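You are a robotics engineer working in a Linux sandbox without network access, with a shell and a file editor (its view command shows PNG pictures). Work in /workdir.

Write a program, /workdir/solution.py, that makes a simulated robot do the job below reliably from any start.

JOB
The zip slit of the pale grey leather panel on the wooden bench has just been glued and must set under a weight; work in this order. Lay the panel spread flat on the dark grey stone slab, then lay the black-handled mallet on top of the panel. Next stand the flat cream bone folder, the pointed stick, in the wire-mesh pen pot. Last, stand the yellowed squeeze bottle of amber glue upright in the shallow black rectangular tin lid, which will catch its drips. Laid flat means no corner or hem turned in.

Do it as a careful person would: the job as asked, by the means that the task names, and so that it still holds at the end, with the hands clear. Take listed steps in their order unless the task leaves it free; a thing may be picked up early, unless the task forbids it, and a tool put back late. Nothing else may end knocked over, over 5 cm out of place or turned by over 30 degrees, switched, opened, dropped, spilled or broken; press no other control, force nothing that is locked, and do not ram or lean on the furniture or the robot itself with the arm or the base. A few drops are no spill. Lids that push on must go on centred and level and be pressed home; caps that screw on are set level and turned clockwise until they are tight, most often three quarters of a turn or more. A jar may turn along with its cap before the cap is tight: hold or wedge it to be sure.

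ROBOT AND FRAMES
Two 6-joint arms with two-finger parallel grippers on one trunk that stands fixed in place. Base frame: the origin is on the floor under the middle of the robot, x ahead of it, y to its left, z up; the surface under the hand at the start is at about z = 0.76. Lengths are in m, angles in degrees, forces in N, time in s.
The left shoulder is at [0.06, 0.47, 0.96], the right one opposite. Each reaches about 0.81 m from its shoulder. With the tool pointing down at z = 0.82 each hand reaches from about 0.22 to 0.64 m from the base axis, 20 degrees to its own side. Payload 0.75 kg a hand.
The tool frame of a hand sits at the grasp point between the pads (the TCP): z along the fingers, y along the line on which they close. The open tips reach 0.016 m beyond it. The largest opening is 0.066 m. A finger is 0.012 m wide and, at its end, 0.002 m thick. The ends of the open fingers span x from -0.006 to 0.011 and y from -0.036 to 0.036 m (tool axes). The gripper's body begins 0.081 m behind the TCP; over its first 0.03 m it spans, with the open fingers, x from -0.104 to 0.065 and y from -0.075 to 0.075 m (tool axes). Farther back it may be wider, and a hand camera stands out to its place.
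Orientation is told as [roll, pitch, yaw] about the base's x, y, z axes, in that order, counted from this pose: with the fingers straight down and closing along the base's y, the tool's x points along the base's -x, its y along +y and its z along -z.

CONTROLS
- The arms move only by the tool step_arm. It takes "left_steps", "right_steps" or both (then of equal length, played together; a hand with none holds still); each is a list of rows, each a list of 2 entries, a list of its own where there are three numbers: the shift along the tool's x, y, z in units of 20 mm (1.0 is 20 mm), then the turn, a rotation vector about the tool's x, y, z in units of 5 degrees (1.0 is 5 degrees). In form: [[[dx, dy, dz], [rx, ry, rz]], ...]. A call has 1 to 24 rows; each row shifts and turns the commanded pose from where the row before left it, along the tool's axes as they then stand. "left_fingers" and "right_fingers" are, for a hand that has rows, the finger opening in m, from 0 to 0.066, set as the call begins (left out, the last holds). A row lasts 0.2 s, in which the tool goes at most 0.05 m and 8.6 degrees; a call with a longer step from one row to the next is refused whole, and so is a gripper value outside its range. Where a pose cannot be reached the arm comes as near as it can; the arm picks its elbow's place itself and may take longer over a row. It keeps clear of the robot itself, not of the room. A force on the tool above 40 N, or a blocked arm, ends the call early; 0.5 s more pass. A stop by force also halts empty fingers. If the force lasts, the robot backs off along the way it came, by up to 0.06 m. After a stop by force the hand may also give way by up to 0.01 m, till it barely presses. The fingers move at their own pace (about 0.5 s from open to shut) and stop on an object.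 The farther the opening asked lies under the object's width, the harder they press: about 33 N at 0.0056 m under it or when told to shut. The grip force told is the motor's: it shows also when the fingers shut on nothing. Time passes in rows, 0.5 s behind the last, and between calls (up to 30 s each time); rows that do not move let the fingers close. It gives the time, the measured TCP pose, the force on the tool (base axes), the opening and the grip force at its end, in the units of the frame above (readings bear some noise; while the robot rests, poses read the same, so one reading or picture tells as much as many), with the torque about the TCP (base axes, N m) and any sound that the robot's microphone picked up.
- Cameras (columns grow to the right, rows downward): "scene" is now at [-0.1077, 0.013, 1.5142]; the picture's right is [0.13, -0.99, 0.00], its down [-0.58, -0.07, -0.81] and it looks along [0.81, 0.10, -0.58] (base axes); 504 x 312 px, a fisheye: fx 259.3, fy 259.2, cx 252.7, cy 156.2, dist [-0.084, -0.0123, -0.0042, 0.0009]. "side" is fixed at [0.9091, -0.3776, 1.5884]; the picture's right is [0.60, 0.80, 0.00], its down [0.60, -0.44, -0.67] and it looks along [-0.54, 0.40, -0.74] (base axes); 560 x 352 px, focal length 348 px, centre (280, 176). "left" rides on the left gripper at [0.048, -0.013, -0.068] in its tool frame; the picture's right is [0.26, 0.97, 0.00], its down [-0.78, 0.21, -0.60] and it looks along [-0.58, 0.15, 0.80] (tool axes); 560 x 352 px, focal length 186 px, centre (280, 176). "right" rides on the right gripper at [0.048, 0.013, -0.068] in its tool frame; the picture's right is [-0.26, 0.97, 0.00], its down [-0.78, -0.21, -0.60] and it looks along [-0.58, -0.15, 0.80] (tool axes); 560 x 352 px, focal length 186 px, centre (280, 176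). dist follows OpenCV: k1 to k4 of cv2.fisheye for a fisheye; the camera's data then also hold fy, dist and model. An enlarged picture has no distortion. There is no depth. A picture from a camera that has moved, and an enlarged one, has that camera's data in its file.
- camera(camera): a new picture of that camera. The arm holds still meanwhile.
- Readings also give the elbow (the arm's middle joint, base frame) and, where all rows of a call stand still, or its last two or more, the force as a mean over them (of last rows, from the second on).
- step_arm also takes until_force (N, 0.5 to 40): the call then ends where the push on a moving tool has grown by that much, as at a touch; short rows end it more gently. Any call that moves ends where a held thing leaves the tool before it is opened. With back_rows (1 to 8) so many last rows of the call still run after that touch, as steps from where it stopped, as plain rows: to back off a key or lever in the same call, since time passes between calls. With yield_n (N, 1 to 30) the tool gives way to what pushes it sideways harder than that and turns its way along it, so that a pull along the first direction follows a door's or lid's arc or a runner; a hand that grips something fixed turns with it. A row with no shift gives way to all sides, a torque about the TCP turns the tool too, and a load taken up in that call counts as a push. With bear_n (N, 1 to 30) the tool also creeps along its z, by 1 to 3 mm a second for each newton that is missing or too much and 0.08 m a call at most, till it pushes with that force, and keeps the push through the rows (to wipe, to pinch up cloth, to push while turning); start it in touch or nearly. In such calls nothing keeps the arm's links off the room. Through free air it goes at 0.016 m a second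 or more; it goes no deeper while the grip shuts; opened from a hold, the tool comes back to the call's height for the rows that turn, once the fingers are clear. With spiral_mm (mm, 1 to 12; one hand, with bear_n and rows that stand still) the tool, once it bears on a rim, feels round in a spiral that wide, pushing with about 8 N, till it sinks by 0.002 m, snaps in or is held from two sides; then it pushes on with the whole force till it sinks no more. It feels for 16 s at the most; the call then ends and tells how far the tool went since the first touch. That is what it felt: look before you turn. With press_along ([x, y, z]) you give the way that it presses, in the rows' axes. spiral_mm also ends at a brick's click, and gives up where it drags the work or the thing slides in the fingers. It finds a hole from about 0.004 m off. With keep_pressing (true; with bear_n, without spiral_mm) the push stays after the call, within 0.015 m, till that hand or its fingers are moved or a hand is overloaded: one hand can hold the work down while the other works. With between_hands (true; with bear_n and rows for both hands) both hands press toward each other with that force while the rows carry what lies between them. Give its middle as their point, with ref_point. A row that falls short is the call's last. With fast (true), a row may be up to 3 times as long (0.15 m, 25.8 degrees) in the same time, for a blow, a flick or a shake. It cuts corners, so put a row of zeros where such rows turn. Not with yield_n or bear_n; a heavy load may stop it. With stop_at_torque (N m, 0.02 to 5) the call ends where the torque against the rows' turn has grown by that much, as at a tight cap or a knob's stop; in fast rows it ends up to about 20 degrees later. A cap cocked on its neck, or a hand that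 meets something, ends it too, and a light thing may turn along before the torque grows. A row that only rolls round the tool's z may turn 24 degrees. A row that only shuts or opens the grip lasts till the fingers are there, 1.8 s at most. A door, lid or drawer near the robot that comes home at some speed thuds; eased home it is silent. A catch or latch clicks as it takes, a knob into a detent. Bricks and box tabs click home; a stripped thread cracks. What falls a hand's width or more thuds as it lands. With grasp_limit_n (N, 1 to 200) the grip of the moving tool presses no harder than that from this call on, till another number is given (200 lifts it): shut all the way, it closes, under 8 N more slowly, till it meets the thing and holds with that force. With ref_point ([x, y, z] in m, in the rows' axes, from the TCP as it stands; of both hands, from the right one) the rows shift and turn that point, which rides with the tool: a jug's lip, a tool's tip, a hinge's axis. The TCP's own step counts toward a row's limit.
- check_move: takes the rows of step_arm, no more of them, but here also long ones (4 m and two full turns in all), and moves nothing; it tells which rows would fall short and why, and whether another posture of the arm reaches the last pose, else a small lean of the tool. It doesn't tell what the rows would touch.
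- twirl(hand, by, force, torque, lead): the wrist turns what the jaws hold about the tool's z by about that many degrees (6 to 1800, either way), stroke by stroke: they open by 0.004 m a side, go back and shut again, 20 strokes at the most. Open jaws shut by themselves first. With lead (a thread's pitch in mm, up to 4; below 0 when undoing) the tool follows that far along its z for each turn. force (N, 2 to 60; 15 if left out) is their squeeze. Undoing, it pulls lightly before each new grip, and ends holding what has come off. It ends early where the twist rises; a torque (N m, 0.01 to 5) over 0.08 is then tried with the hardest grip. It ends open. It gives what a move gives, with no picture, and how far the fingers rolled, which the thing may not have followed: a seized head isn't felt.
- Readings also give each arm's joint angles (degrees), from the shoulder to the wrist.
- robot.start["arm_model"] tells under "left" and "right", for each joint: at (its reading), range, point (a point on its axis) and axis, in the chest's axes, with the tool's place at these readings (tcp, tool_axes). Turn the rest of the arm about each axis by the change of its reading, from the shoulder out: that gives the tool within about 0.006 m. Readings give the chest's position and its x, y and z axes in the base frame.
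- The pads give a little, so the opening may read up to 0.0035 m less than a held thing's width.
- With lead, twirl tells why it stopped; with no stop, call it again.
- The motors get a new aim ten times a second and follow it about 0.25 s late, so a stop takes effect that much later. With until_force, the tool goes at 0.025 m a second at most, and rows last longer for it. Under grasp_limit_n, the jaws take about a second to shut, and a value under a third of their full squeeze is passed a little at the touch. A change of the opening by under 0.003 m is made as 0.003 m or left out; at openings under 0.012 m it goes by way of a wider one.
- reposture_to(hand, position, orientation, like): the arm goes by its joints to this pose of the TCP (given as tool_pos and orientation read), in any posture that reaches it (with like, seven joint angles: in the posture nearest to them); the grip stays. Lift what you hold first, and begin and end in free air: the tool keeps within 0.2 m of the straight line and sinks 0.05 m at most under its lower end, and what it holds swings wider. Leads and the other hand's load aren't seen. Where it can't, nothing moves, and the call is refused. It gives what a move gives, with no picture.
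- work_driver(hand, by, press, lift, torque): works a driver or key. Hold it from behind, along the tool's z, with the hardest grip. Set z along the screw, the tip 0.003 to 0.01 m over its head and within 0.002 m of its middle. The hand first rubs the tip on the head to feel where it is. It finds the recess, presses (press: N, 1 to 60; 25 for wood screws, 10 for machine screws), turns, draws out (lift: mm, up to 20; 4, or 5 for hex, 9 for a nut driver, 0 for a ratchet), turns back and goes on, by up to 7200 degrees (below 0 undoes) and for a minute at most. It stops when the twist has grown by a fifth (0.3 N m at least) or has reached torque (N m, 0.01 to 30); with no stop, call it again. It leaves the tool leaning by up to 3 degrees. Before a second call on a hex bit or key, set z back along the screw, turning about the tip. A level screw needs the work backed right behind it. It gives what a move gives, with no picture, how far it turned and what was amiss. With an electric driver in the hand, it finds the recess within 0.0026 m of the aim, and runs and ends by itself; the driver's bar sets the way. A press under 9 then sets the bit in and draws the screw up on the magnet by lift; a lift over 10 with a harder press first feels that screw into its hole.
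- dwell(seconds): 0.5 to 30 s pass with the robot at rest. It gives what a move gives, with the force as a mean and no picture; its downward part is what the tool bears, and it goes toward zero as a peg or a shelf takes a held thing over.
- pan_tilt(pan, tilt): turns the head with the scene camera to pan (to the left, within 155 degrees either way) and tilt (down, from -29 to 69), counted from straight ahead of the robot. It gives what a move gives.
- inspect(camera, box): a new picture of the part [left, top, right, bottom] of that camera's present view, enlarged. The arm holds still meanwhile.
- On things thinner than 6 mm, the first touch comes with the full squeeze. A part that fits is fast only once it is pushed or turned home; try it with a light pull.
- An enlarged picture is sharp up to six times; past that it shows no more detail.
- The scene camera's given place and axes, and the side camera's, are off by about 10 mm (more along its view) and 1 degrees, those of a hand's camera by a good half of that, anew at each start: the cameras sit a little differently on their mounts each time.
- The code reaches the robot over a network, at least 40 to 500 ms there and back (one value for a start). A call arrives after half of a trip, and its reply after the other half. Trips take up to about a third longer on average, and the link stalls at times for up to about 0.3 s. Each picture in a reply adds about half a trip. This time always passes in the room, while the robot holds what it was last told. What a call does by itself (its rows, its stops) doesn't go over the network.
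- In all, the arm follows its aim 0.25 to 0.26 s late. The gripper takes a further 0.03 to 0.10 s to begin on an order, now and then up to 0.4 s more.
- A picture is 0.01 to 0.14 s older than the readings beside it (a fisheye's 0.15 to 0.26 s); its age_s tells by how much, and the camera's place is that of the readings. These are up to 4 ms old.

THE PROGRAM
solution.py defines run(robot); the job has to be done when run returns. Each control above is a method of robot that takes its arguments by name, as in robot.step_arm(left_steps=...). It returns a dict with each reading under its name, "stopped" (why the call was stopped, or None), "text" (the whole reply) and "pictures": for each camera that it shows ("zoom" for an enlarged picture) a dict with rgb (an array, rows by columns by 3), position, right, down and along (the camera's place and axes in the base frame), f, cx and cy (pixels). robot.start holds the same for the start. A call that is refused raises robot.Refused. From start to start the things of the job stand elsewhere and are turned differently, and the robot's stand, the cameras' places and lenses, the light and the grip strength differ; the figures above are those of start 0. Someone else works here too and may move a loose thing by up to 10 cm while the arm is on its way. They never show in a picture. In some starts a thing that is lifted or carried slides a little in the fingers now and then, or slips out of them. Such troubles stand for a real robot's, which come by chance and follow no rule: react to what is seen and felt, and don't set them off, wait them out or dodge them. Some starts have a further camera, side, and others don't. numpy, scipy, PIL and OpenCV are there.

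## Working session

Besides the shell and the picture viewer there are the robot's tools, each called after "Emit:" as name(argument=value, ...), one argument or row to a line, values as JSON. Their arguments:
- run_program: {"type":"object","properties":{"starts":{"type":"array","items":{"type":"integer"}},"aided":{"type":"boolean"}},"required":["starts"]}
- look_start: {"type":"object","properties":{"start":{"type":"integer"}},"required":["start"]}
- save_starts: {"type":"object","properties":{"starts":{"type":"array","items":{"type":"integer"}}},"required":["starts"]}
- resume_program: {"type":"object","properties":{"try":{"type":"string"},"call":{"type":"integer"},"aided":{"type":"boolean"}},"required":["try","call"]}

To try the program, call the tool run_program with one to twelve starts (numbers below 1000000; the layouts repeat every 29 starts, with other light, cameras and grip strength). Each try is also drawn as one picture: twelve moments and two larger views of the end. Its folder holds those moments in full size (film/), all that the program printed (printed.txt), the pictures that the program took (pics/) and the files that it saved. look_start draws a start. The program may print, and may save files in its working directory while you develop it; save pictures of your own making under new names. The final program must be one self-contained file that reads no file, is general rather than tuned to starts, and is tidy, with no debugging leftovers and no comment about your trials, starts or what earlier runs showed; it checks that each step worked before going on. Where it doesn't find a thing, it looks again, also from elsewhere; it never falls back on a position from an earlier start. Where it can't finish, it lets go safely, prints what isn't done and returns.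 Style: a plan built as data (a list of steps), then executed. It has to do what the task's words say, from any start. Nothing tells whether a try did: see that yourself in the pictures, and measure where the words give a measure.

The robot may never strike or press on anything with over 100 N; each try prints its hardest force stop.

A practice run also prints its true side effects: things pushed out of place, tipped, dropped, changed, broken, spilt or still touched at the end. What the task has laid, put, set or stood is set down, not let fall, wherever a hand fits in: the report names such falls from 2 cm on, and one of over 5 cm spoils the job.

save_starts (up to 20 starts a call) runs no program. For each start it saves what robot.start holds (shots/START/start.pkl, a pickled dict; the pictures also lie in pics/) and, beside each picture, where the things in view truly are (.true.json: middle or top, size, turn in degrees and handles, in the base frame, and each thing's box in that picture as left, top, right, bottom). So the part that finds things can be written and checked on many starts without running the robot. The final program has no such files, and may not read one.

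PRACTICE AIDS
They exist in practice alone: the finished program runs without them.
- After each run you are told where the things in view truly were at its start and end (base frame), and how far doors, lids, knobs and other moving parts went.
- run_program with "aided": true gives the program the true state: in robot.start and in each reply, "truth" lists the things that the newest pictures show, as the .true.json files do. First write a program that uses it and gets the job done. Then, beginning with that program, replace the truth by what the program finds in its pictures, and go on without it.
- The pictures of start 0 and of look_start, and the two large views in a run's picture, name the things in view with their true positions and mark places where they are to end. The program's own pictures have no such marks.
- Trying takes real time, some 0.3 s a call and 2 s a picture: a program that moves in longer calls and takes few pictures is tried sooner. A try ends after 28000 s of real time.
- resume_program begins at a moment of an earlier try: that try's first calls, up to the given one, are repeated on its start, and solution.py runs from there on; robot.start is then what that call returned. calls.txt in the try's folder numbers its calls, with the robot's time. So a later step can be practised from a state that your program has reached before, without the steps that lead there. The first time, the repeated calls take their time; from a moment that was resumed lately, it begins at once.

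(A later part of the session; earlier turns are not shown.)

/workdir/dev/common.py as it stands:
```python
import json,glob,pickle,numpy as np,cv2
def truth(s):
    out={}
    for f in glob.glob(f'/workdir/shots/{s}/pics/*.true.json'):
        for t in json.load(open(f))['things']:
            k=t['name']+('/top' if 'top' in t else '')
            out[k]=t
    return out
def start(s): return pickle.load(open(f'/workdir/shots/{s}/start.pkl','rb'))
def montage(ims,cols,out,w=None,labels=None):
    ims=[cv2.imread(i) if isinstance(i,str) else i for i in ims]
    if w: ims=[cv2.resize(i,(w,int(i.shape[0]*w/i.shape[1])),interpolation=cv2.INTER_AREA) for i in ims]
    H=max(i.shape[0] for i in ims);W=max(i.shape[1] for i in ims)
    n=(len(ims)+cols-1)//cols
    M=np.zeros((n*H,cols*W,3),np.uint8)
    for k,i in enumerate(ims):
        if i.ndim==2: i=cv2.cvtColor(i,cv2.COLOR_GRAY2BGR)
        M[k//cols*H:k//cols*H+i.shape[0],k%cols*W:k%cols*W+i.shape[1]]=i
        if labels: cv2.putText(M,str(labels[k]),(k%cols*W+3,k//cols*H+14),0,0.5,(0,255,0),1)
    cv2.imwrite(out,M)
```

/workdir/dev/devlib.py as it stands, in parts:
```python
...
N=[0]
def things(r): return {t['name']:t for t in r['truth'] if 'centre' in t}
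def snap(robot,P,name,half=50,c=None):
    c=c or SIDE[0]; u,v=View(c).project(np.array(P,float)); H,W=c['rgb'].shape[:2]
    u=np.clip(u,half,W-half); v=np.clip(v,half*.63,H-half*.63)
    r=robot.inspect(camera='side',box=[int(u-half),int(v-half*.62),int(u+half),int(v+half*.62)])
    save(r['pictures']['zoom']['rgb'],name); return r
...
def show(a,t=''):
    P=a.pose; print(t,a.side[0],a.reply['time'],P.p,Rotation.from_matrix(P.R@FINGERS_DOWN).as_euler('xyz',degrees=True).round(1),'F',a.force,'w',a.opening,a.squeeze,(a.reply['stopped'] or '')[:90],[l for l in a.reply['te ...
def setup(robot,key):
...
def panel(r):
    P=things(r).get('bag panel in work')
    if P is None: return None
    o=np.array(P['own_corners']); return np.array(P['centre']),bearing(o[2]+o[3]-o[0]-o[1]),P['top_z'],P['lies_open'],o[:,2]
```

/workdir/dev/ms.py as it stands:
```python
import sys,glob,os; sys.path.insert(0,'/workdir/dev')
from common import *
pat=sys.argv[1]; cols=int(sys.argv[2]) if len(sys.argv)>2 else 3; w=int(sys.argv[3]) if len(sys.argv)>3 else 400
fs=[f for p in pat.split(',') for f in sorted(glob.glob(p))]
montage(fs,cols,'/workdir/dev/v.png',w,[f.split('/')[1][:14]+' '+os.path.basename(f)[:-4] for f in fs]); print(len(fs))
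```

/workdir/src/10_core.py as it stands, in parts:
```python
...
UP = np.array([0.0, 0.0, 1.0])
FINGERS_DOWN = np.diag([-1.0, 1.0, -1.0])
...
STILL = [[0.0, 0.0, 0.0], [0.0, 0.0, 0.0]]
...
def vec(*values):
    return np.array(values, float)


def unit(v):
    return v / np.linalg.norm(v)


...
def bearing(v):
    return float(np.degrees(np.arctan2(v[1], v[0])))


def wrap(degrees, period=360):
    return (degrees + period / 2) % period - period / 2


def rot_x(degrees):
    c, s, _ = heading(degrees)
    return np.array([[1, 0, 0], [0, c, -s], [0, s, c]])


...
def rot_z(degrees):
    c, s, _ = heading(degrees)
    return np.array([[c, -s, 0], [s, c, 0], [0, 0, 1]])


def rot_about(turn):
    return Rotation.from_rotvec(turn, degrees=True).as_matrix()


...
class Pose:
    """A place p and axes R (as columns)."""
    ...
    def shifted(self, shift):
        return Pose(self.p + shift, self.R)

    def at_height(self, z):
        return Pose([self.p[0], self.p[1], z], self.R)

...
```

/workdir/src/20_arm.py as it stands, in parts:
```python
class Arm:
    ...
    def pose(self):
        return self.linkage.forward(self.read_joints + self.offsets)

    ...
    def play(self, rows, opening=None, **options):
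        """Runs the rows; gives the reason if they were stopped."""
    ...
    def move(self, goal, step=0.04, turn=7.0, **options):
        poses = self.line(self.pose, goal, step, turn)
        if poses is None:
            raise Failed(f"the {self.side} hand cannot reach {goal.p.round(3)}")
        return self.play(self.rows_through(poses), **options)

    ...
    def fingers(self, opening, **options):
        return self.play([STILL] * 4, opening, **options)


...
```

View /workdir/dev/v.png

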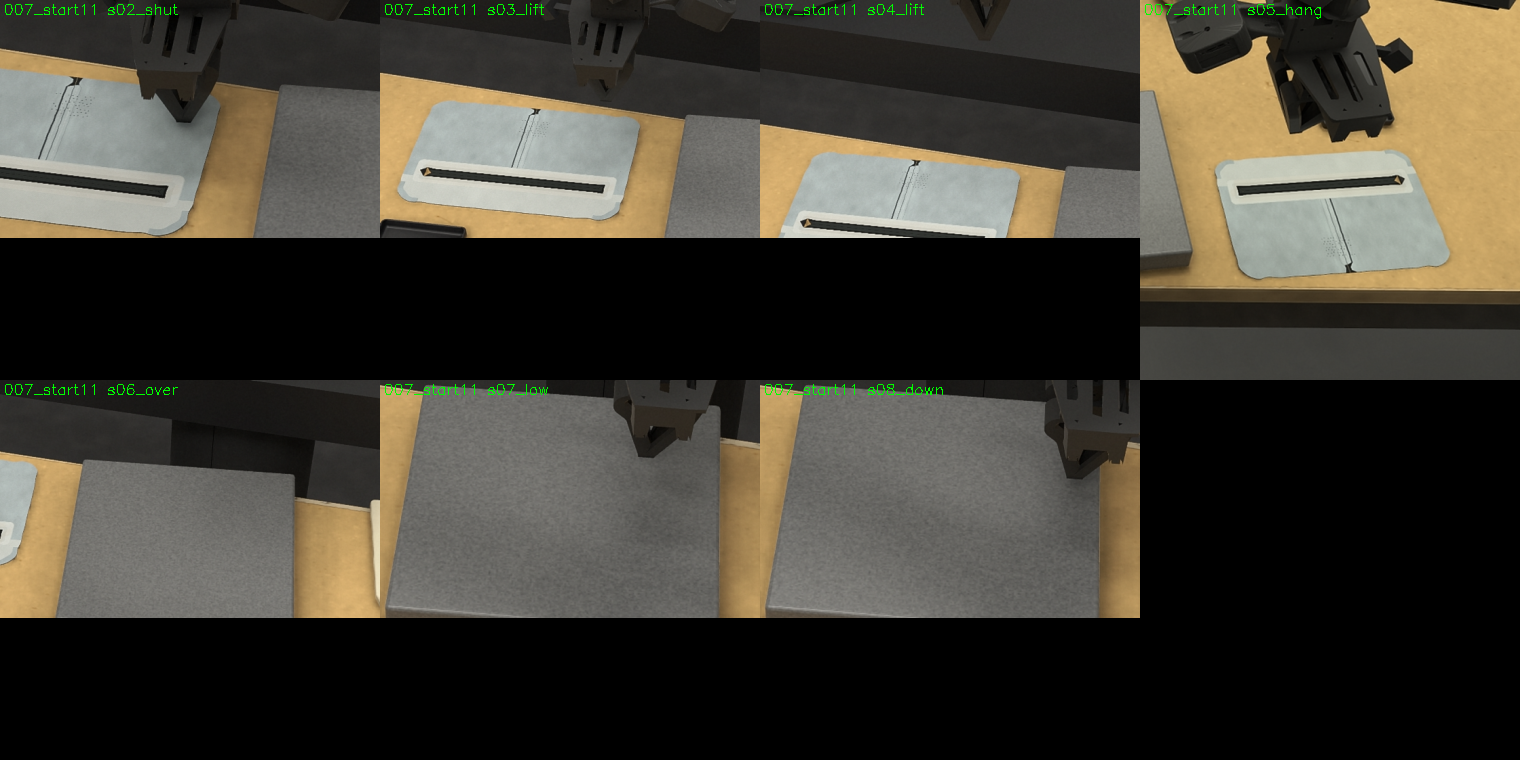

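```bash
cd /workdir; cat > dev/exp6.py <<'E'
def down(a,g,w,z0=0.76):
    a.move(g.at_height(z0+0.075),opening=w); a.move(g.at_height(z0+0.05)); a.move(g.at_height(z0+0.03),step=0.015)
    a.move(g.at_height(z0+0.019),step=0.004)
def run(robot):
    (L,a),eyes=setup(robot,0)
    home=Pose([0.36,-0.23,0.76],rot_z(5))
    trials=[]
    for F in (20,12):
      trials+=[(-0.02,0.082,90,0.066,F,0),(-0.02,-0.082,90,0.066,F,0),(-0.052,0,0,0.066,F,0),(-0.052,0.05,0,0.066,F,0),(0.052,0,0,0.066,F,0),(-0.02,0.055,0,0.066,F,0),
             (-0.02,0.075,0,0.066,F,-1),(-0.04,0,90,0.066,F,-1),(-0.035,0.068,45,0.066,F,-1),(-0.04,0.072,-45,0.05,F,0)]
    for (dx,dy,dyaw,w,F,roll) in trials:
        c,yaw=panel(robot.camera(camera='side'))[:2]
        if np.linalg.norm((c-home.p)[:2])>0.025 or abs(yaw-5)>15:
            rel=Pose([-0.015,0,0],FINGERS_DOWN); g=Pose(c,rot_z(yaw))*rel
            down(a,g,0.03); a.play([STILL]*3,bear_n=4); z=a.pose.p[2]
            a.move((home*rel).at_height(z),step=0.006,turn=2,bear_n=4); a.move(a.pose.at_height(0.82))
            c1,yaw1=panel(robot.camera(camera='side'))[:2]; print('   drag',c[:2],round(yaw),'->',c1[:2],round(yaw1)); c,yaw=c1,yaw1
        g=Pose(c,rot_z(yaw))*Pose([dx,dy,0],rot_z(dyaw)@rot_x(roll)@FINGERS_DOWN)
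        down(a,g,w)
        a.play([STILL]*5,bear_n=F); t0=np.degrees(a.pose.R[2,1]); f0=a.force[2]; tq=np.array(a.reply['right_ft_torque'])@a.pose.R[:,0]
        a.play([STILL]*6,0.0,bear_n=F)
        p=panel(snap(robot,c,'shut'))
        print(N[0],(dx,dy,dyaw,w,F,roll),'tilt %.2f %.2f F %.0f tq %.2f'%(t0,np.degrees(a.pose.R[2,1]),f0,tq),'w',a.opening,'slide %.3f'%((p[0]-c)@g.R[:,1]),p[2:4],a.reply['stopped'])
        if a.opening>0.0005: a.move(a.pose.shifted(UP*0.015))
        else: a.move(a.pose.shifted(UP*0.03))
        a.fingers(0.06); a.move(g.at_height(0.86),step=0.03)
E
cat src/10_core.py src/20_arm.py src/30_cam.py dev/devlib.py dev/exp6.py > solution.py
```

```text
(no output)
```

Emit:
run_program(
  starts=[17],
  aided=true,
)

```text
start 17: the program ran to its end; ended at 451 s after 301 calls; force stops 0; side effects: none; picture: runs/008_start17/film.png
truly, at the start (base frame, m): bag panel in work middle [0.33, -0.217, 0.761], its own corners [[0.241, -0.134, 0.761], [0.272, -0.323, 0.762], [0.403, -0.302, 0.761], [0.372, -0.113, 0.761]], 100% lying open; granite slab top [0.358, 0.102, 0.789], turned -160.0 degrees; two-faced mallet middle [0.674, -0.053, 0.772], turned 89.0 degrees; blunt bone folder middle [0.437, 0.259, 0.763], turned 2.0 degrees; pen pot top [0.456, 0.339, 0.764], turned 160.0 degrees; used glue bottle middle [0.558, 0.266, 0.819], turned -85.0 degrees; ink pad lid top [0.542, -0.32, 0.764], turned 109.0 degrees; granite slab middle [0.358, 0.102, 0.775], turned -160.0 degrees; nozzle cap of the used glue bottle middle [0.558, 0.266, 0.898], turned -85.0 degrees; lift-off lid of the ink pad middle [0.542, -0.32, 0.765], turned 109.0 degrees; pen pot middle [0.456, 0.339, 0.809], turned 160.0 degrees
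truly, at the end (base frame, m): bag panel in work middle [0.356, -0.23, 0.767], its own corners [[0.257, -0.189, 0.769], [0.329, -0.337, 0.765], [0.442, -0.286, 0.767], [0.372, -0.132, 0.769]], 91% lying open; granite slab top [0.358, 0.102, 0.789], turned -160.0 degrees; two-faced mallet middle [0.674, -0.053, 0.772], turned 89.0 degrees; blunt bone folder middle [0.437, 0.259, 0.763], turned 2.0 degrees; pen pot top [0.456, 0.339, 0.764], turned 160.0 degrees; used glue bottle middle [0.558, 0.266, 0.819], turned -85.0 degrees; ink pad lid top [0.546, -0.32, 0.764], turned 106.0 degrees; granite slab middle [0.358, 0.102, 0.775], turned -160.0 degrees; lift-off lid of the ink pad middle [0.546, -0.32, 0.765], turned 106.0 degrees; pen pot middle [0.456, 0.339, 0.809], turned 160.0 degrees; nozzle cap of the used glue bottle middle [0.558, 0.266, 0.898], turned -85.0 degrees
 10.39, 3.52, 0.36, 0.18, 0.22, 0.03, -0.38, 0.25, -0.4, -0.12, 0.55, -3.92, 0.88, -0.89, 2.36, 0.01, -0.02, -0.2]
wall 41.76526093482971
   drag [ 0.33  -0.217] 9 -> [ 0.354 -0.235] 7
1 (-0.02, 0.082, 90, 0.066, 20, 0) tilt -0.56 -1.08 F 27 tq -1.11 w 0.0029 slide -0.010 (0.778, 0.97) None
2 (-0.02, -0.082, 90, 0.066, 20, 0) tilt -0.36 -0.77 F 28 tq -0.81 w 0.005 slide -0.025 (0.769, 1.0) None
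   drag [ 0.394 -0.216] 22 -> [ 0.361 -0.232] 5
3 (-0.052, 0, 0, 0.066, 20, 0) tilt 0.45 0.91 F 27 tq 0.97 w 0.0054 slide 0.005 (0.784, 0.88) None
4 (-0.052, 0.05, 0, 0.066, 20, 0) tilt 0.61 1.00 F 28 tq 0.99 w 0.0086 slide 0.016 (0.785, 0.92) None
5 (0.052, 0, 0, 0.066, 20, 0) tilt 0.34 0.70 F 26 tq 0.71 w 0.0047 slide 0.004 (0.816, 0.84) None
6 (-0.02, 0.055, 0, 0.066, 20, 0) tilt 0.74 0.99 F 28 tq 1.13 w 0.0025 slide 0.023 (0.783, 0.89) None
   drag [ 0.357 -0.205] 22 -> [ 0.357 -0.23 ] 6
7 (-0.02, 0.075, 0, 0.066, 20, -1) tilt -0.87 -0.11 F 28 tq 0.69 w 0.0029 slide 0.022 (0.797, 0.84) None
8 (-0.04, 0, 90, 0.066, 20, -1) tilt -1.60 -1.81 F 26 tq -0.75 w 0.004 slide -0.029 (0.778, 0.99) None
   drag [ 0.42  -0.223] 12 -> [ 0.359 -0.234] 6
9 (-0.035, 0.068, 45, 0.066, 20, -1) tilt -0.90 -1.06 F 26 tq -0.70 w 0.0036 slide 0.011 (0.785, 0.9) None
10 (-0.04, 0.072, -45, 0.05, 20, 0) tilt 0.92 1.42 F 26 tq 1.05 w 0.0025 slide 0.012 (0.788, 0.89) None
11 (-0.02, 0.082, 90, 0.066, 12, 0) tilt -0.51 -0.63 F 16 tq -0.44 w 0.0029 slide -0.024 (0.787, 0.89) None
   drag [ 0.399 -0.236] 21 -> [ 0.362 -0.233] 4
12 (-0.02, -0.082, 90, 0.066, 12, 0) tilt 0.02 -0.29 F 15 tq -0.10 w 0.0068 slide 0.004 (0.789, 0.81) None
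13 (-0.052, 0, 0, 0.066, 12, 0) tilt 0.55 0.55 F 11 tq 0.08 w 0.0025 slide 0.001 (0.794, 0.78) None
14 (-0.052, 0.05, 0, 0.066, 12, 0) tilt 0.43 0.64 F 16 tq 0.37 w 0.0025 slide 0.007 (0.784, 0.83) None
15 (0.052, 0, 0, 0.066, 12, 0) tilt 0.17 0.05 F 20 tq 0.29 w 0.0043 slide 0.004 (0.814, 0.76) None
16 (-0.02, 0.055, 0, 0.066, 12, 0) tilt 0.16 0.44 F 17 tq 0.58 w 0.0032 slide 0.015 (0.794, 0.77) None
17 (-0.02, 0.075, 0, 0.066, 12, -1) tilt -1.01 -1.04 F 16 tq -0.67 w 0.004 slide 0.025 (0.789, 0.81) None
18 (-0.04, 0, 90, 0.066, 12, -1) tilt -1.71 -1.83 F 15 tq -0.34 w 0.0018 slide -0.033 (0.786, 0.9) None
   drag [ 0.393 -0.198] 25 -> [ 0.358 -0.235] 6
19 (-0.035, 0.068, 45, 0.066, 12, -1) tilt -0.89 -1.13 F 15 tq 0.05 w 0.0068 slide 0.024 (0.785, 0.81) None
20 (-0.04, 0.072, -45, 0.05, 12, 0) tilt 0.40 0.50 F 18 tq 0.52 w 0.0018 slide 0.008 (0.801, 0.84) None
```

```bash
cd /workdir; cp runs/008_start17/*.npy dev/cal; head -14 runs/008_start17/printed.txt; python3 dev/ms.py 'runs/008_start17/s*.png' 5 300
```

```text
calibration [159, 207, 100, 116, 171, 243, 91, 96, 172, 236] 0.4130210658635114 [1.05, 6.39, 4.86, -0.41, -0.45, -0.53, -1.06, -0.01, 0.11, 1.96, -1.49, -0.99, 10.39, 3.52, 0.36, 0.18, 0.22, 0.03, -0.38, 0.25, -0.4, -0.12, 0.55, -3.92, 0.88, -0.89, 2.36, 0.01, -0.02, -0.2]
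wall 41.76526093482971
   drag [ 0.33  -0.217] 9 -> [ 0.354 -0.235] 7
1 (-0.02, 0.082, 90, 0.066, 20, 0) tilt -0.56 -1.08 F 27 tq -1.11 w 0.0029 slide -0.010 (0.778, 0.97) None
2 (-0.02, -0.082, 90, 0.066, 20, 0) tilt -0.36 -0.77 F 28 tq -0.81 w 0.005 slide -0.025 (0.769, 1.0) None
   drag [ 0.394 -0.216] 22 -> [ 0.361 -0.232] 5
3 (-0.052, 0, 0, 0.066, 20, 0) tilt 0.45 0.91 F 27 tq 0.97 w 0.0054 slide 0.005 (0.784, 0.88) None
4 (-0.052, 0.05, 0, 0.066, 20, 0) tilt 0.61 1.00 F 28 tq 0.99 w 0.0086 slide 0.016 (0.785, 0.92) None
5 (0.052, 0, 0, 0.066, 20, 0) tilt 0.34 0.70 F 26 tq 0.71 w 0.0047 slide 0.004 (0.816, 0.84) None
6 (-0.02, 0.055, 0, 0.066, 20, 0) tilt 0.74 0.99 F 28 tq 1.13 w 0.0025 slide 0.023 (0.783, 0.89) None
   drag [ 0.357 -0.205] 22 -> [ 0.357 -0.23 ] 6
7 (-0.02, 0.075, 0, 0.066, 20, -1) tilt -0.87 -0.11 F 28 tq 0.69 w 0.0029 slide 0.022 (0.797, 0.84) None
8 (-0.04, 0, 90, 0.066, 20, -1) tilt -1.60 -1.81 F 26 tq -0.75 w 0.004 slide -0.029 (0.778, 0.99) None
   drag [ 0.42  -0.223] 12 -> [ 0.359 -0.234] 6
20
```

View /workdir/dev/v.png

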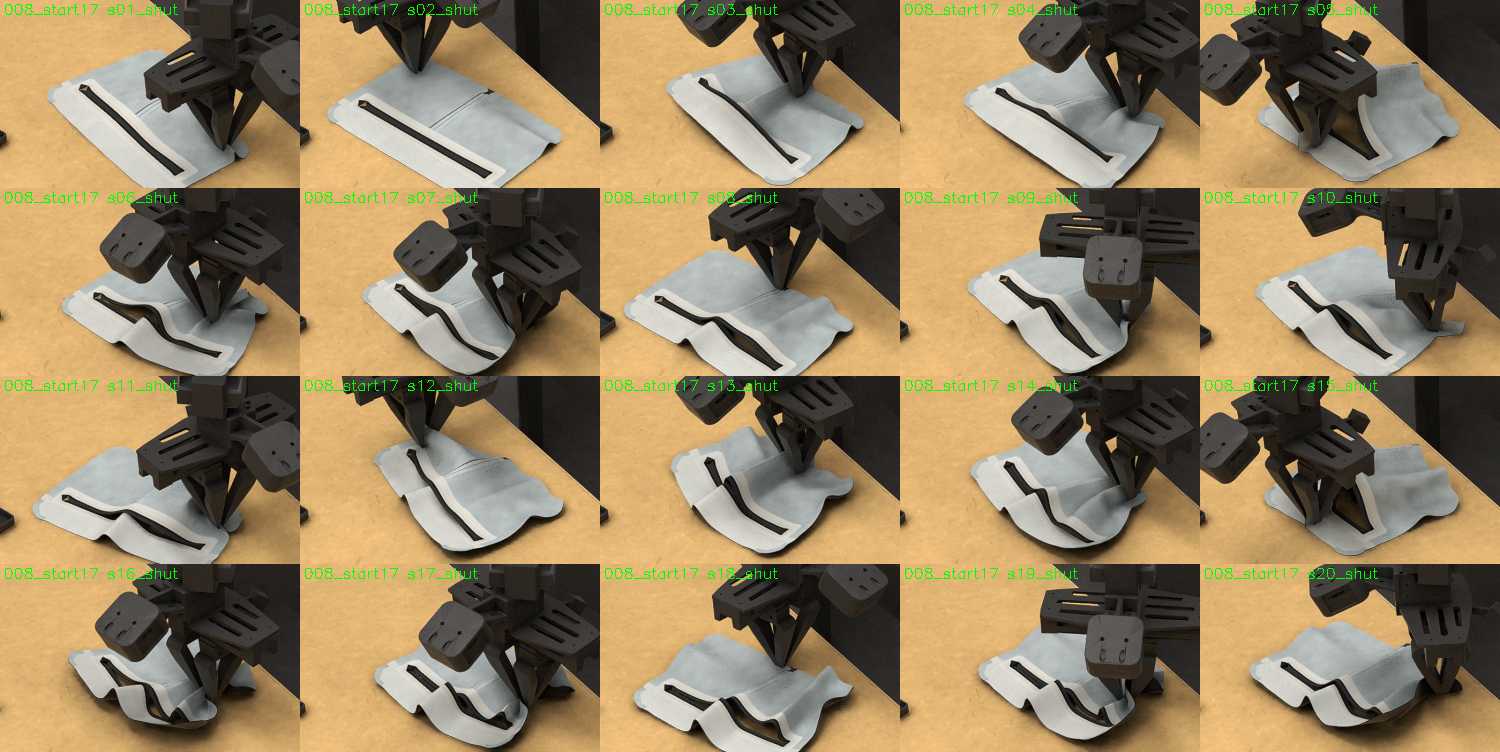

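```bash
cd /workdir; python3 - <<'E'
import sys; sys.path.insert(0,'dev')
from common import *
json.dump({'_'.join(map(str,start(s)['left_tool_pos'])):s for s in range(40)},open('dev/ids.json','w'))
E
cat >> dev/devlib.py <<'E'
import json
def sid(robot): return json.load(open('/workdir/dev/ids.json')).get('_'.join(map(str,robot.start['left_tool_pos'])))
def down(a,g,w,z0=0.76):
    a.move(g.at_height(z0+0.085),opening=w); a.move(g.at_height(z0+0.05)); a.move(g.at_height(z0+0.03),step=0.015)
    a.move(g.at_height(z0+0.019),step=0.004)
E
cat > dev/exp7.py <<'E'
def run(robot):
    t0=time.time()
    (L,a),eyes=setup(robot,0)
    S=things(robot.start)['granite slab']; c,yaw=panel(robot.start)[:2]
    G=Pose([*S['centre'][:2],0.79],rot_z(wrap(S['yaw']-10,90)+10))
    dx,dy,dyaw,F,shut={11:(-0.02,-0.085,90,15,0),14:(-0.02,-0.085,90,15,0.010),25:(-0.054,0,0,15,0.008),4:(-0.02,0.085,90,15,0.015)}[sid(robot)]
    print('---',dx,dy,dyaw,F,shut,'goal',G.p,bearing(G.R[:,0]))
    rel=Pose([dx,dy,0],rot_z(dyaw)@FINGERS_DOWN); g=Pose(c,rot_z(yaw))*rel
    down(a,g,0.066)
    a.play([STILL]*4,bear_n=F)
    for i in range(4):
        tilt=np.degrees(a.pose.R[2,1]); print('tilt %.2f F %.0f tq %.2f z %.4f'%(tilt,a.force[2],np.array(a.reply['right_ft_torque'])@a.pose.R[:,0],a.pose.p[2]))
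        if abs(tilt)<0.12: break
        a.play([[[0,0,0],[1.5*tilt/5,0,0]],STILL],bear_n=F)
    a.play([STILL]*5,shut,bear_n=F); show(a,'shut')
    print(panel(snap(robot,c,'shut')))
    inward=-unit(vec(dx*(dy==0),dy,0))
    def tilted(P,T,ang): return Pose(P.p,rot_about(np.cross(T@inward,UP)*ang)@P.R)
    a.move(g.shifted(UP*0.07+rot_z(yaw)@inward*0.02),step=0.015)
    print(panel(snap(robot,c+UP*.03,'lift',60)))
    a.move(g.shifted(UP*0.21+rot_z(yaw)@inward*0.04),step=0.02)
    print(panel(snap(robot,a.pose.p-UP*.08,'lift',70)))
    a.move(tilted(a.pose,rot_z(yaw),35),turn=5); show(a,'tilted')
    r=snap(robot,a.pose.p-UP*.08,'tilt',70); print(things(r)['bag panel in work']['own_corners'])
    t=G*rel; fw=G.R@inward
    a.move(tilted(t.shifted(fw*0.05+UP*0.18),G.R,35),step=0.02)
    a.move(tilted(t.shifted(fw*0.04+UP*0.09),G.R,25),step=0.015)
    print(panel(snap(robot,G.p+UP*.03,'over',60)))
    a.move(t.shifted(fw*0.01+UP*0.035),step=0.012,turn=4)
    a.move(t.shifted(UP*0.021),step=0.01); show(a,'down')
    print(panel(snap(robot,G.p,'down')))
    a.fingers(0.066); a.move(t.shifted(UP*0.07),step=0.02); a.move(Pose([0.3,-0.3,1.0],t.R))
    print(panel(snap(robot,G.p,'end')))
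    robot.dwell(seconds=10); print(panel(robot.camera(camera='side')),'wall',t0%10000,time.time()-t0)
E
cat src/10_core.py src/20_arm.py src/30_cam.py dev/devlib.py dev/exp7.py > solution.py
```

```text
(no output)
```

Emit:
run_program(
  starts=[11,14,25,4],
  aided=true,
)

```text
start 11: the program ran to its end; ended at 50 s after 31 calls; force stops 0; side effects: none; picture: runs/009_start11/film.png
truly, at the start (base frame, m): bag panel in work middle [0.33, -0.267, 0.761], its own corners [[0.241, -0.184, 0.761], [0.272, -0.373, 0.762], [0.403, -0.352, 0.761], [0.372, -0.163, 0.761]], 100% lying open; granite slab top [0.36, -0.015, 0.789], turned -83.0 degrees; two-faced mallet middle [0.686, -0.239, 0.772], turned 35.0 degrees; blunt bone folder middle [0.316, 0.165, 0.763], turned 8.0 degrees; pen pot top [0.5, 0.283, 0.764], turned 132.0 degrees; used glue bottle middle [0.579, 0.033, 0.819], turned -105.0 degrees; ink pad lid top [0.5, -0.32, 0.764], turned 5.0 degrees; granite slab middle [0.36, -0.015, 0.775], turned -83.0 degrees; nozzle cap of the used glue bottle middle [0.579, 0.033, 0.898], turned -105.0 degrees; pen pot middle [0.5, 0.283, 0.809], turned 132.0 degrees; lift-off lid of the ink pad middle [0.5, -0.32, 0.765], turned 5.0 degrees
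truly, at the end (base frame, m): bag panel in work middle [0.326, -0.017, 0.794], its own corners [[0.214, 0.027, 0.791], [0.316, -0.129, 0.795], [0.421, -0.073, 0.791], [0.328, 0.095, 0.791]], 100% lying open; granite slab top [0.36, -0.015, 0.789], turned -83.0 degrees; two-faced mallet middle [0.686, -0.239, 0.772], turned 35.0 degrees; blunt bone folder middle [0.316, 0.165, 0.763], turned 8.0 degrees; pen pot top [0.5, 0.283, 0.764], turned 132.0 degrees; used glue bottle middle [0.579, 0.033, 0.819], turned -105.0 degrees; ink pad lid top [0.5, -0.32, 0.764], turned 5.0 degrees; lift-off lid of the ink pad middle [0.5, -0.32, 0.765], turned 5.0 degrees; granite slab middle [0.36, -0.015, 0.775], turned -83.0 degrees; pen pot middle [0.5, 0.283, 0.809], turned 132.0 degrees
--- -0.02 -0.085 90 15 0 goal [ 0.36  -0.015  0.79 ] 7.0
tilt -0.29 F 22 tq -0.57 z 0.7766
tilt -0.19 F 16 tq -0.28 z 0.7767
tilt 0.09 F 17 tq 0.45 z 0.7768
shut r 18.7 [ 0.3232 -0.3532  0.7766] [-0.  -0.5 99. ] F [-1.8 -1.5 20.2] w 0.0022 32.7  []
(array([ 0.325, -0.272,  0.765]), 7.480886179523666, 0.791, 0.85, array([0.759, 0.761, 0.761, 0.761]))
(array([ 0.312, -0.262,  0.785]), 11.056412980248183, 0.828, 0.77, array([0.758, 0.787, 0.762, 0.761]))
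(array([ 0.292, -0.254,  0.916]), 20.59817446163294, 0.977, 0.64, array([0.891, 0.934, 0.911, 0.843]))
tilted r 25.1 [ 0.3185 -0.3125  0.9778] [ -2.3 -35.1 101. ] F [3.1 2.4 1.7] w 0.0022 33.0  []
[[0.212, -0.361, 0.875], [0.311, -0.302, 0.942], [0.349, -0.281, 0.923], [0.2, -0.241, 0.86]]
(array([ 0.294, -0.023,  0.838]), 70.474988178865, 0.899, 0.66, array([0.794, 0.848, 0.824, 0.781]))
down r 34.0 [ 0.3501 -0.098   0.8128] [-0. -0. 97.] F [1.4 2.7 5.1] w 0.0022 33.5  []
(array([ 0.323, -0.024,  0.797]), 28.912993464262314, 0.828, 0.82, array([0.771, 0.791, 0.791, 0.79 ]))
(array([ 0.326, -0.017,  0.794]), 29.518975007692248, 0.813, 1.0, array([0.791, 0.795, 0.791, 0.791]))
(array([ 0.326, -0.017,  0.794]), 29.518975007692248, 0.813, 1.0, array([0.791, 0.795, 0.791, 0.791])) wall 7618.316305875778 104.60075354576111

start 14: the program ran to its end; ended at 76 s after 59 calls; force stops 0; side effects: none; picture: runs/009_start14/film.png
truly, at the start (base frame, m): bag panel in work middle [0.33, -0.217, 0.761], its own corners [[0.241, -0.134, 0.761], [0.272, -0.323, 0.762], [0.403, -0.302, 0.761], [0.372, -0.113, 0.761]], 100% lying open; granite slab top [0.401, 0.009, 0.789], turned -88.0 degrees; two-faced mallet middle [0.678, -0.161, 0.772], turned 14.0 degrees; blunt bone folder middle [0.331, 0.145, 0.763], turned 7.0 degrees; pen pot top [0.524, 0.27, 0.764], turned 180.0 degrees; used glue bottle middle [0.612, 0.051, 0.819], turned 10.0 degrees; ink pad lid top [0.464, -0.193, 0.764], turned -89.0 degrees; lift-off lid of the ink pad middle [0.464, -0.193, 0.765], turned -89.0 degrees; granite slab middle [0.401, 0.009, 0.775], turned -88.0 degrees; nozzle cap of the used glue bottle middle [0.612, 0.051, 0.898], turned 10.0 degrees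; pen pot middle [0.524, 0.27, 0.809], turned 180.0 degrees
truly, at the end (base frame, m): bag panel in work middle [0.37, -0.139, 0.776], its own corners [[0.266, -0.198, 0.761], [0.337, -0.027, 0.8], [0.456, -0.071, 0.794], [0.389, -0.247, 0.761]], 100% lying open; granite slab top [0.401, 0.009, 0.789], turned -88.0 degrees; two-faced mallet middle [0.678, -0.161, 0.772], turned 14.0 degrees; blunt bone folder middle [0.331, 0.145, 0.763], turned 7.0 degrees; pen pot top [0.524, 0.27, 0.764], turned 180.0 degrees; used glue bottle middle [0.612, 0.051, 0.819], turned 10.0 degrees; ink pad lid top [0.464, -0.193, 0.764], turned -89.0 degrees; lift-off lid of the ink pad middle [0.464, -0.193, 0.765], turned -89.0 degrees; granite slab middle [0.401, 0.009, 0.775], turned -88.0 degrees; pen pot middle [0.524, 0.27, 0.809], turned 180.0 degrees
calibration [159, 179, 114, 102, 159, 173, 64, 40, 133, 176] 0.4713244681853142 [3.93, -9.54, 4.23, -0.56, -0.96, -0.27, -0.06, 0.3, -0.57, 0.69, 1.34, -1.9, -4.11, 0.52, -3.75, 0.46, -0.23, -0.06, -1.55, -0.12, -0.03, 5.0, 0.23, 2.16, -0.85, -5.07, 13.4, -0.61, 0.07, 0.14]
wall 38.1056444644928
--- -0.02 -0.085 90 15 0.01 goal [0.401 0.009 0.79 ] 2.0
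tilt -0.74 F 25 tq -0.86 z 0.7773
tilt 0.07 F 12 tq 0.68 z 0.7773
shut r 45.1 [ 0.3259 -0.302   0.7771] [ 0.1 -0.5 99.4] F [-7.2 -3.8 23.3] w 0.0097 2.6  []
(array([ 0.32 , -0.221,  0.764]), 9.963804189907172, 0.783, 0.95, array([0.761, 0.761, 0.761, 0.761]))
(array([ 0.312, -0.214,  0.775]), 5.273895957351769, 0.814, 0.87, array([0.761, 0.763, 0.762, 0.761]))
(array([ 0.327, -0.258,  0.861]), -2.373595802236644, 0.967, 0.32, array([0.768, 0.943, 0.945, 0.768]))
tilted r 51.2 [ 0.3203 -0.2628  0.9779] [ -1.7 -34.9 100.2] F [9.3 5.8 1.3] w 0.009 0.6  []
[[0.258, -0.249, 0.769], [0.287, -0.297, 0.949], [0.357, -0.297, 0.95], [0.385, -0.25, 0.769]]
(array([ 0.37 , -0.139,  0.776]), -21.021644014054225, 0.804, 1.0, array([0.761, 0.799, 0.794, 0.761]))
down r 59.5 [ 0.3831 -0.0722  0.814 ] [-0.1  0.2 92. ] F [1.8 3.9 5. ] w 0.009 0.0  []
(array([ 0.37 , -0.139,  0.776]), -21.021644014054225, 0.804, 1.0, array([0.761, 0.799, 0.794, 0.761]))
(array([ 0.37 , -0.139,  0.776]), -21.021644014054225, 0.804, 1.0, array([0.761, 0.8  , 0.794, 0.761]))
(array([ 0.37 , -0.139,  0.776]), -21.021644014054225, 0.804, 1.0, array([0.761, 0.8  , 0.794, 0.761])) wall 7618.3231427669525 124.09235906600952

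start 25: the program ran to its end; ended at 92 s after 60 calls; force stops 1, the hardest at 41 N; side effects: none; picture: runs/009_start25/film.png
truly, at the start (base frame, m): bag panel in work middle [0.33, -0.267, 0.761], its own corners [[0.241, -0.184, 0.761], [0.272, -0.373, 0.762], [0.403, -0.352, 0.761], [0.372, -0.163, 0.761]], 100% lying open; granite slab top [0.4, -0.02, 0.789], turned -90.0 degrees; two-faced mallet middle [0.686, -0.319, 0.772], turned -4.0 degrees; blunt bone folder middle [0.351, 0.203, 0.763], turned 136.0 degrees; pen pot top [0.573, 0.151, 0.764], turned 112.0 degrees; used glue bottle middle [0.563, 0.018, 0.819], turned 52.0 degrees; ink pad lid top [0.456, -0.296, 0.764], turned 82.0 degrees; nozzle cap of the used glue bottle middle [0.563, 0.018, 0.898], turned 52.0 degrees; granite slab middle [0.4, -0.02, 0.775], turned -90.0 degrees; lift-off lid of the ink pad middle [0.456, -0.296, 0.765], turned 82.0 degrees; pen pot middle [0.573, 0.151, 0.809], turned 112.0 degrees
truly, at the end (base frame, m): bag panel in work middle [0.317, -0.275, 0.761], its own corners [[0.229, -0.195, 0.761], [0.257, -0.378, 0.762], [0.388, -0.361, 0.761], [0.359, -0.172, 0.761]], 100% lying open; granite slab top [0.4, -0.02, 0.789], turned -90.0 degrees; two-faced mallet middle [0.686, -0.319, 0.772], turned -4.0 degrees; blunt bone folder middle [0.351, 0.203, 0.763], turned 136.0 degrees; used glue bottle middle [0.563, 0.018, 0.819], turned 52.0 degrees; ink pad lid top [0.456, -0.296, 0.764], turned 82.0 degrees; lift-off lid of the ink pad middle [0.456, -0.296, 0.765], turned 82.0 degrees; granite slab middle [0.4, -0.02, 0.775], turned -90.0 degrees; nozzle cap of the used glue bottle middle [0.563, 0.018, 0.898], turned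 52.0 degrees
calibration [169, 170, 111, 96, 160, 165, 38, 64, 149, 186] 0.36801671201143576 [4.58, -0.11, -11.43, 0.48, -1.16, 0.04, 0.83, 0.11, 0.0, 0.09, 2.2, 5.14, 2.22, 2.62, 10.16, -0.17, 0.23, 0.17, 1.14, 0.12, -0.13, -1.06, -1.66, -0.64, 2.42, 8.38, -6.96, 0.44, 0.24, 0.1]
wall 44.40563678741455
--- -0.054 0 0 15 0.008 goal [ 0.4  -0.02  0.79] 0.0
tilt 0.38 F 3 tq 0.11 z 0.7775
tilt 0.51 F 35 tq 1.25 z 0.7773
tilt -0.08 F 15 tq -0.15 z 0.7772
shut r 55.8 [ 0.281  -0.269   0.7775] [ 0.2 -2.1  9.1] F [-1.9  0.5  2.1] w 0.0087 0.0 stopped in row 2 (right hand): the held thing left the tool; the commanded pose is now the ['stops so far: 1, the hardest at 41 N']
(array([ 0.325, -0.263,  0.767]), 9.499334980340254, 0.792, 0.88, array([0.762, 0.763, 0.761, 0.761]))
(array([ 0.338, -0.268,  0.779]), 12.283955441107166, 0.831, 0.86, array([0.767, 0.765, 0.761, 0.761]))
(array([ 0.317, -0.275,  0.761]), 8.713167288078138, 0.772, 1.0, array([0.761, 0.762, 0.761, 0.761]))
tilted r 63.3 [ 0.32   -0.2698  0.9773] [  0.5 -35.    8.4] F [9.1 8.5 1.1] w 0.0072 0.1  ['stops so far: 1, the hardest at 41 N']
[[0.229, -0.195, 0.761], [0.257, -0.378, 0.762], [0.388, -0.361, 0.761], [0.359, -0.172, 0.761]]
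(array([ 0.317, -0.275,  0.761]), 8.713167288078138, 0.772, 1.0, array([0.761, 0.762, 0.761, 0.761]))
down r 73.3 [ 0.3513 -0.0193  0.8142] [ 0.1  0.2 -0.2] F [0.  0.  5.3] w 0.0072 0.1  ['stops so far: 1, the hardest at 41 N']
(array([ 0.317, -0.275,  0.761]), 8.713167288078138, 0.772, 1.0, array([0.761, 0.762, 0.761, 0.761]))
(array([ 0.317, -0.275,  0.761]), 8.713167288078138, 0.772, 1.0, array([0.761, 0.762, 0.761, 0.761]))
(array([ 0.317, -0.275,  0.761]), 8.713167288078138, 0.772, 1.0, array([0.761, 0.762, 0.761, 0.761])) wall 7618.329910039902 112.33168625831604

start 4: the program crashed; ended at 56 s after 49 calls; force stops 1, the hardest at 40 N; side effects: panel is still touched; picture: runs/009_start4/film.png
truly, at the start (base frame, m): bag panel in work middle [0.33, -0.367, 0.761], its own corners [[0.241, -0.284, 0.761], [0.272, -0.473, 0.762], [0.403, -0.452, 0.761], [0.372, -0.263, 0.761]], 100% lying open; granite slab top [0.349, -0.063, 0.789], turned -96.0 degrees; two-faced mallet middle [0.753, -0.281, 0.772], turned 50.0 degrees; blunt bone folder middle [0.316, 0.193, 0.763], turned 111.0 degrees; pen pot top [0.527, 0.086, 0.764], turned 175.0 degrees; used glue bottle middle [0.615, -0.112, 0.819], turned 55.0 degrees; ink pad lid top [0.445, -0.358, 0.764], turned 90.0 degrees; granite slab middle [0.349, -0.063, 0.775], turned -96.0 degrees; pen pot middle [0.527, 0.086, 0.809], turned 175.0 degrees; lift-off lid of the ink pad middle [0.445, -0.358, 0.765], turned 90.0 degrees; nozzle cap of the used glue bottle middle [0.615, -0.112, 0.898], turned 55.0 degrees
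truly, at the end (base frame, m): bag panel in work middle [0.31, -0.339, 0.862], its own corners [[0.272, -0.325, 0.958], [0.231, -0.35, 0.775], [0.356, -0.313, 0.768], [0.353, -0.305, 0.952]], 17% lying open; granite slab top [0.349, -0.063, 0.789], turned -96.0 degrees; two-faced mallet middle [0.753, -0.281, 0.772], turned 50.0 degrees; blunt bone folder middle [0.316, 0.193, 0.763], turned 111.0 degrees; pen pot top [0.527, 0.086, 0.764], turned 175.0 degrees; used glue bottle middle [0.615, -0.112, 0.819], turned 55.0 degrees; ink pad lid top [0.445, -0.358, 0.764], turned 90.0 degrees; lift-off lid of the ink pad middle [0.445, -0.358, 0.765], turned 90.0 degrees; granite slab middle [0.349, -0.063, 0.775], turned -96.0 degrees; nozzle cap of the used glue bottle middle [0.615, -0.112, 0.898], turned 55.0 degrees
truly, parts that move: drying fan vanes turns from 0 (shut) to 180 (open) degrees: 0 at the start, 0 to 0 on the way, 0 at the end
calibration [207, 137, 164, 80, 188, 188, 70, 62, 189, 152] 0.48718682283043585 [0.82, 2.55, 7.02, -0.01, 1.14, 0.09, 1.3, -0.02, -0.35, -2.93, 1.51, -0.28, 2.76, 6.69, -1.4, 0.23, -0.1, -0.76, 1.19, 0.15, 0.03, -2.65, -1.81, 1.13, 2.62, -3.27, 11.95, -0.27, 0.52, 0.11]
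wall 38.574772119522095
--- -0.02 0.085 90 15 0.015 goal [ 0.349 -0.063  0.79 ] -6.000000000000001
tilt -0.51 F 4 tq -0.01 z 0.7769
tilt -0.60 F 35 tq -1.43 z 0.7768
tilt 0.19 F 14 tq 0.59 z 0.7767
tilt 0.09 F 23 tq -0.27 z 0.7766
shut r 49.2 [ 0.3017 -0.283   0.7767] [-0.3 -1.  99.4] F [-8.2 -7.9 22.8] w 0.0152 0.7  ['stops so far: 1, the hardest at 40 N']
(array([ 0.326, -0.361,  0.765]), 9.506771989265706, 0.788, 0.88, array([0.761, 0.761, 0.761, 0.761]))
(array([ 0.325, -0.381,  0.78 ]), 13.7490489834193, 0.83, 0.82, array([0.79 , 0.761, 0.761, 0.771]))
(array([ 0.313, -0.328,  0.864]), 17.12448961347252, 0.971, 0.19, array([0.959, 0.773, 0.769, 0.954]))
tilted r 55.5 [ 0.3   -0.329  0.976] [-0.7 34.3 98.1] F [ -8.3 -10.1  -3.7] w 0.0149 0.1  ['stops so far: 1, the hardest at 40 N']
[[0.272, -0.325, 0.958], [0.231, -0.35, 0.775], [0.356, -0.313, 0.768], [0.353, -0.305, 0.952]]
Traceback (most recent call last):
  File "solution.py", line 526, in run
    a.move(tilted(t.shifted(fw*0.05+UP*0.18),G.R,35),step=0.02)
    ~~~~~~^^^^^^^^^^^^^^^^^^^^^^^^^^^^^^^^^^^^^^^^^^^^^^^^^^^^^
  File "solution.py", line 214, in move
    raise Failed(f"the {self.side} hand cannot reach {goal.p.round(3)}")
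<run_path>.Failed: the right hand cannot reach [ 0.333 -0.026  0.97 ]
```

```bash
cd /workdir; cp runs/009_*/*.npy dev/cal; python3 dev/ms.py 'runs/009_*/s*.png' 7 270
```

```text
25
```

View /workdir/dev/v.png

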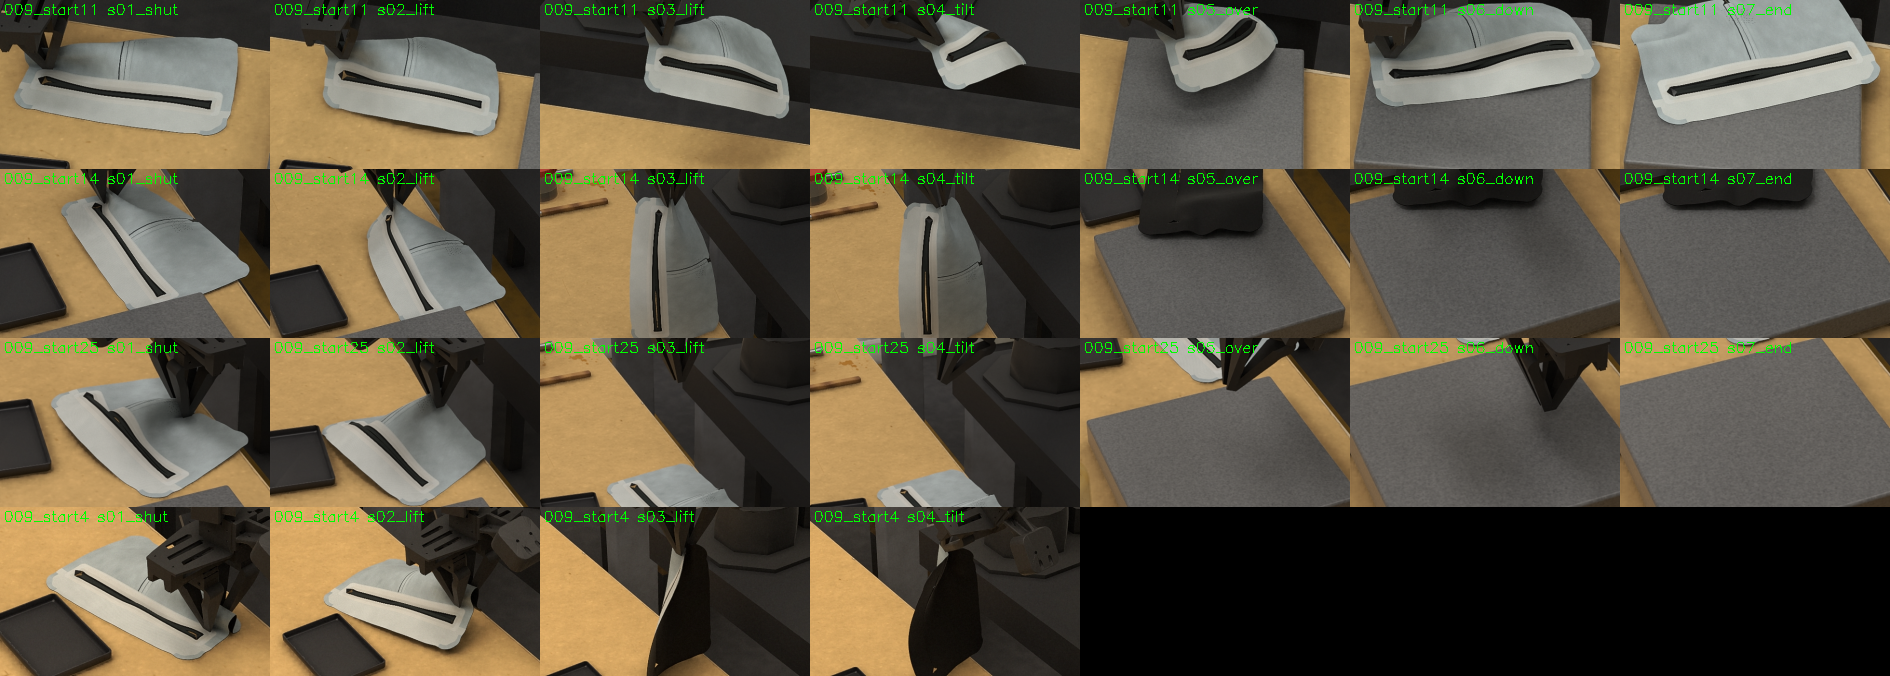

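```bash
cd /workdir; cat >> dev/devlib.py <<'E'
def press(a,F,level=True,log=False):
    out=[]
    for i in range(10):
        tilt=np.degrees(a.pose.R[2,1]) if level else 0; out.append('%.2f/%.0f/%.4f'%(tilt,a.force[2],a.pose.p[2]))
        if abs(tilt)<0.12 and a.force[2]>F-2: break
        d=np.clip((F-a.force[2])/2500,-0.003,0.005)
        a.play([[[0,0,d/0.02],[1.3*tilt/5,0,0]]])
    if log: print('press',out)
E
cat > dev/exp8.py <<'E'
def run(robot):
    (L,a),eyes=setup(robot,0)
    tr={11:[(1,.066,.04,0),(1,.066,.03,0),(1,.066,.022,0),(1,.066,.015,0),(-1,.066,.022,15)],14:[(1,.04,0,10),(-1,.03,0,10)],25:[(1,.05,0,0),(-1,.05,0,20)],4:[(1,.022,0,10),(-1,.066,0,0)]}[sid(robot)]
    for side,w,shut,hold in tr:
        c,yaw=panel(robot.camera(camera='side'))[:2]
        rel=Pose([-0.02,0.085*side,0],rot_z(90)@FINGERS_DOWN); g=Pose(c,rot_z(yaw))*rel
        down(a,g,w); press(a,22,log=(side==1 and shut in (0,.04)))
        a.play([STILL]*5,shut); p1=panel(snap(robot,c,'shut')); w1=a.opening,a.squeeze,a.force[2]
        a.move(a.pose.shifted(UP*0.06),step=0.015)
        if hold: robot.dwell(seconds=hold)
        p2=panel(robot.camera(camera='side'))
        a.move(g.at_height(0.785),step=0.015); a.fingers(0.066); a.move(g.at_height(0.9))
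        p3=panel(snap(robot,c,'free'))
        print(side,w,shut,hold,'w',w1,'slide %.3f'%((p1[0]-c)@g.R[:,1]),'top shut',p1[2],'lifted',p2[2],'free',p3[2:4])
        if p3[2]>0.765:
            g=Pose(p3[0],rot_z(p3[1]))*rel
            down(a,g,0.0); press(a,18,level=False); p4=panel(snap(robot,c,'pressed')); robot.dwell(seconds=5); a.move(g.at_height(0.9))
            print('   pressing',p4[2],'after',panel(snap(robot,c,'after'))[2])
E
cat src/10_core.py src/20_arm.py src/30_cam.py dev/devlib.py dev/exp8.py > solution.py
```

```text
(no output)
```

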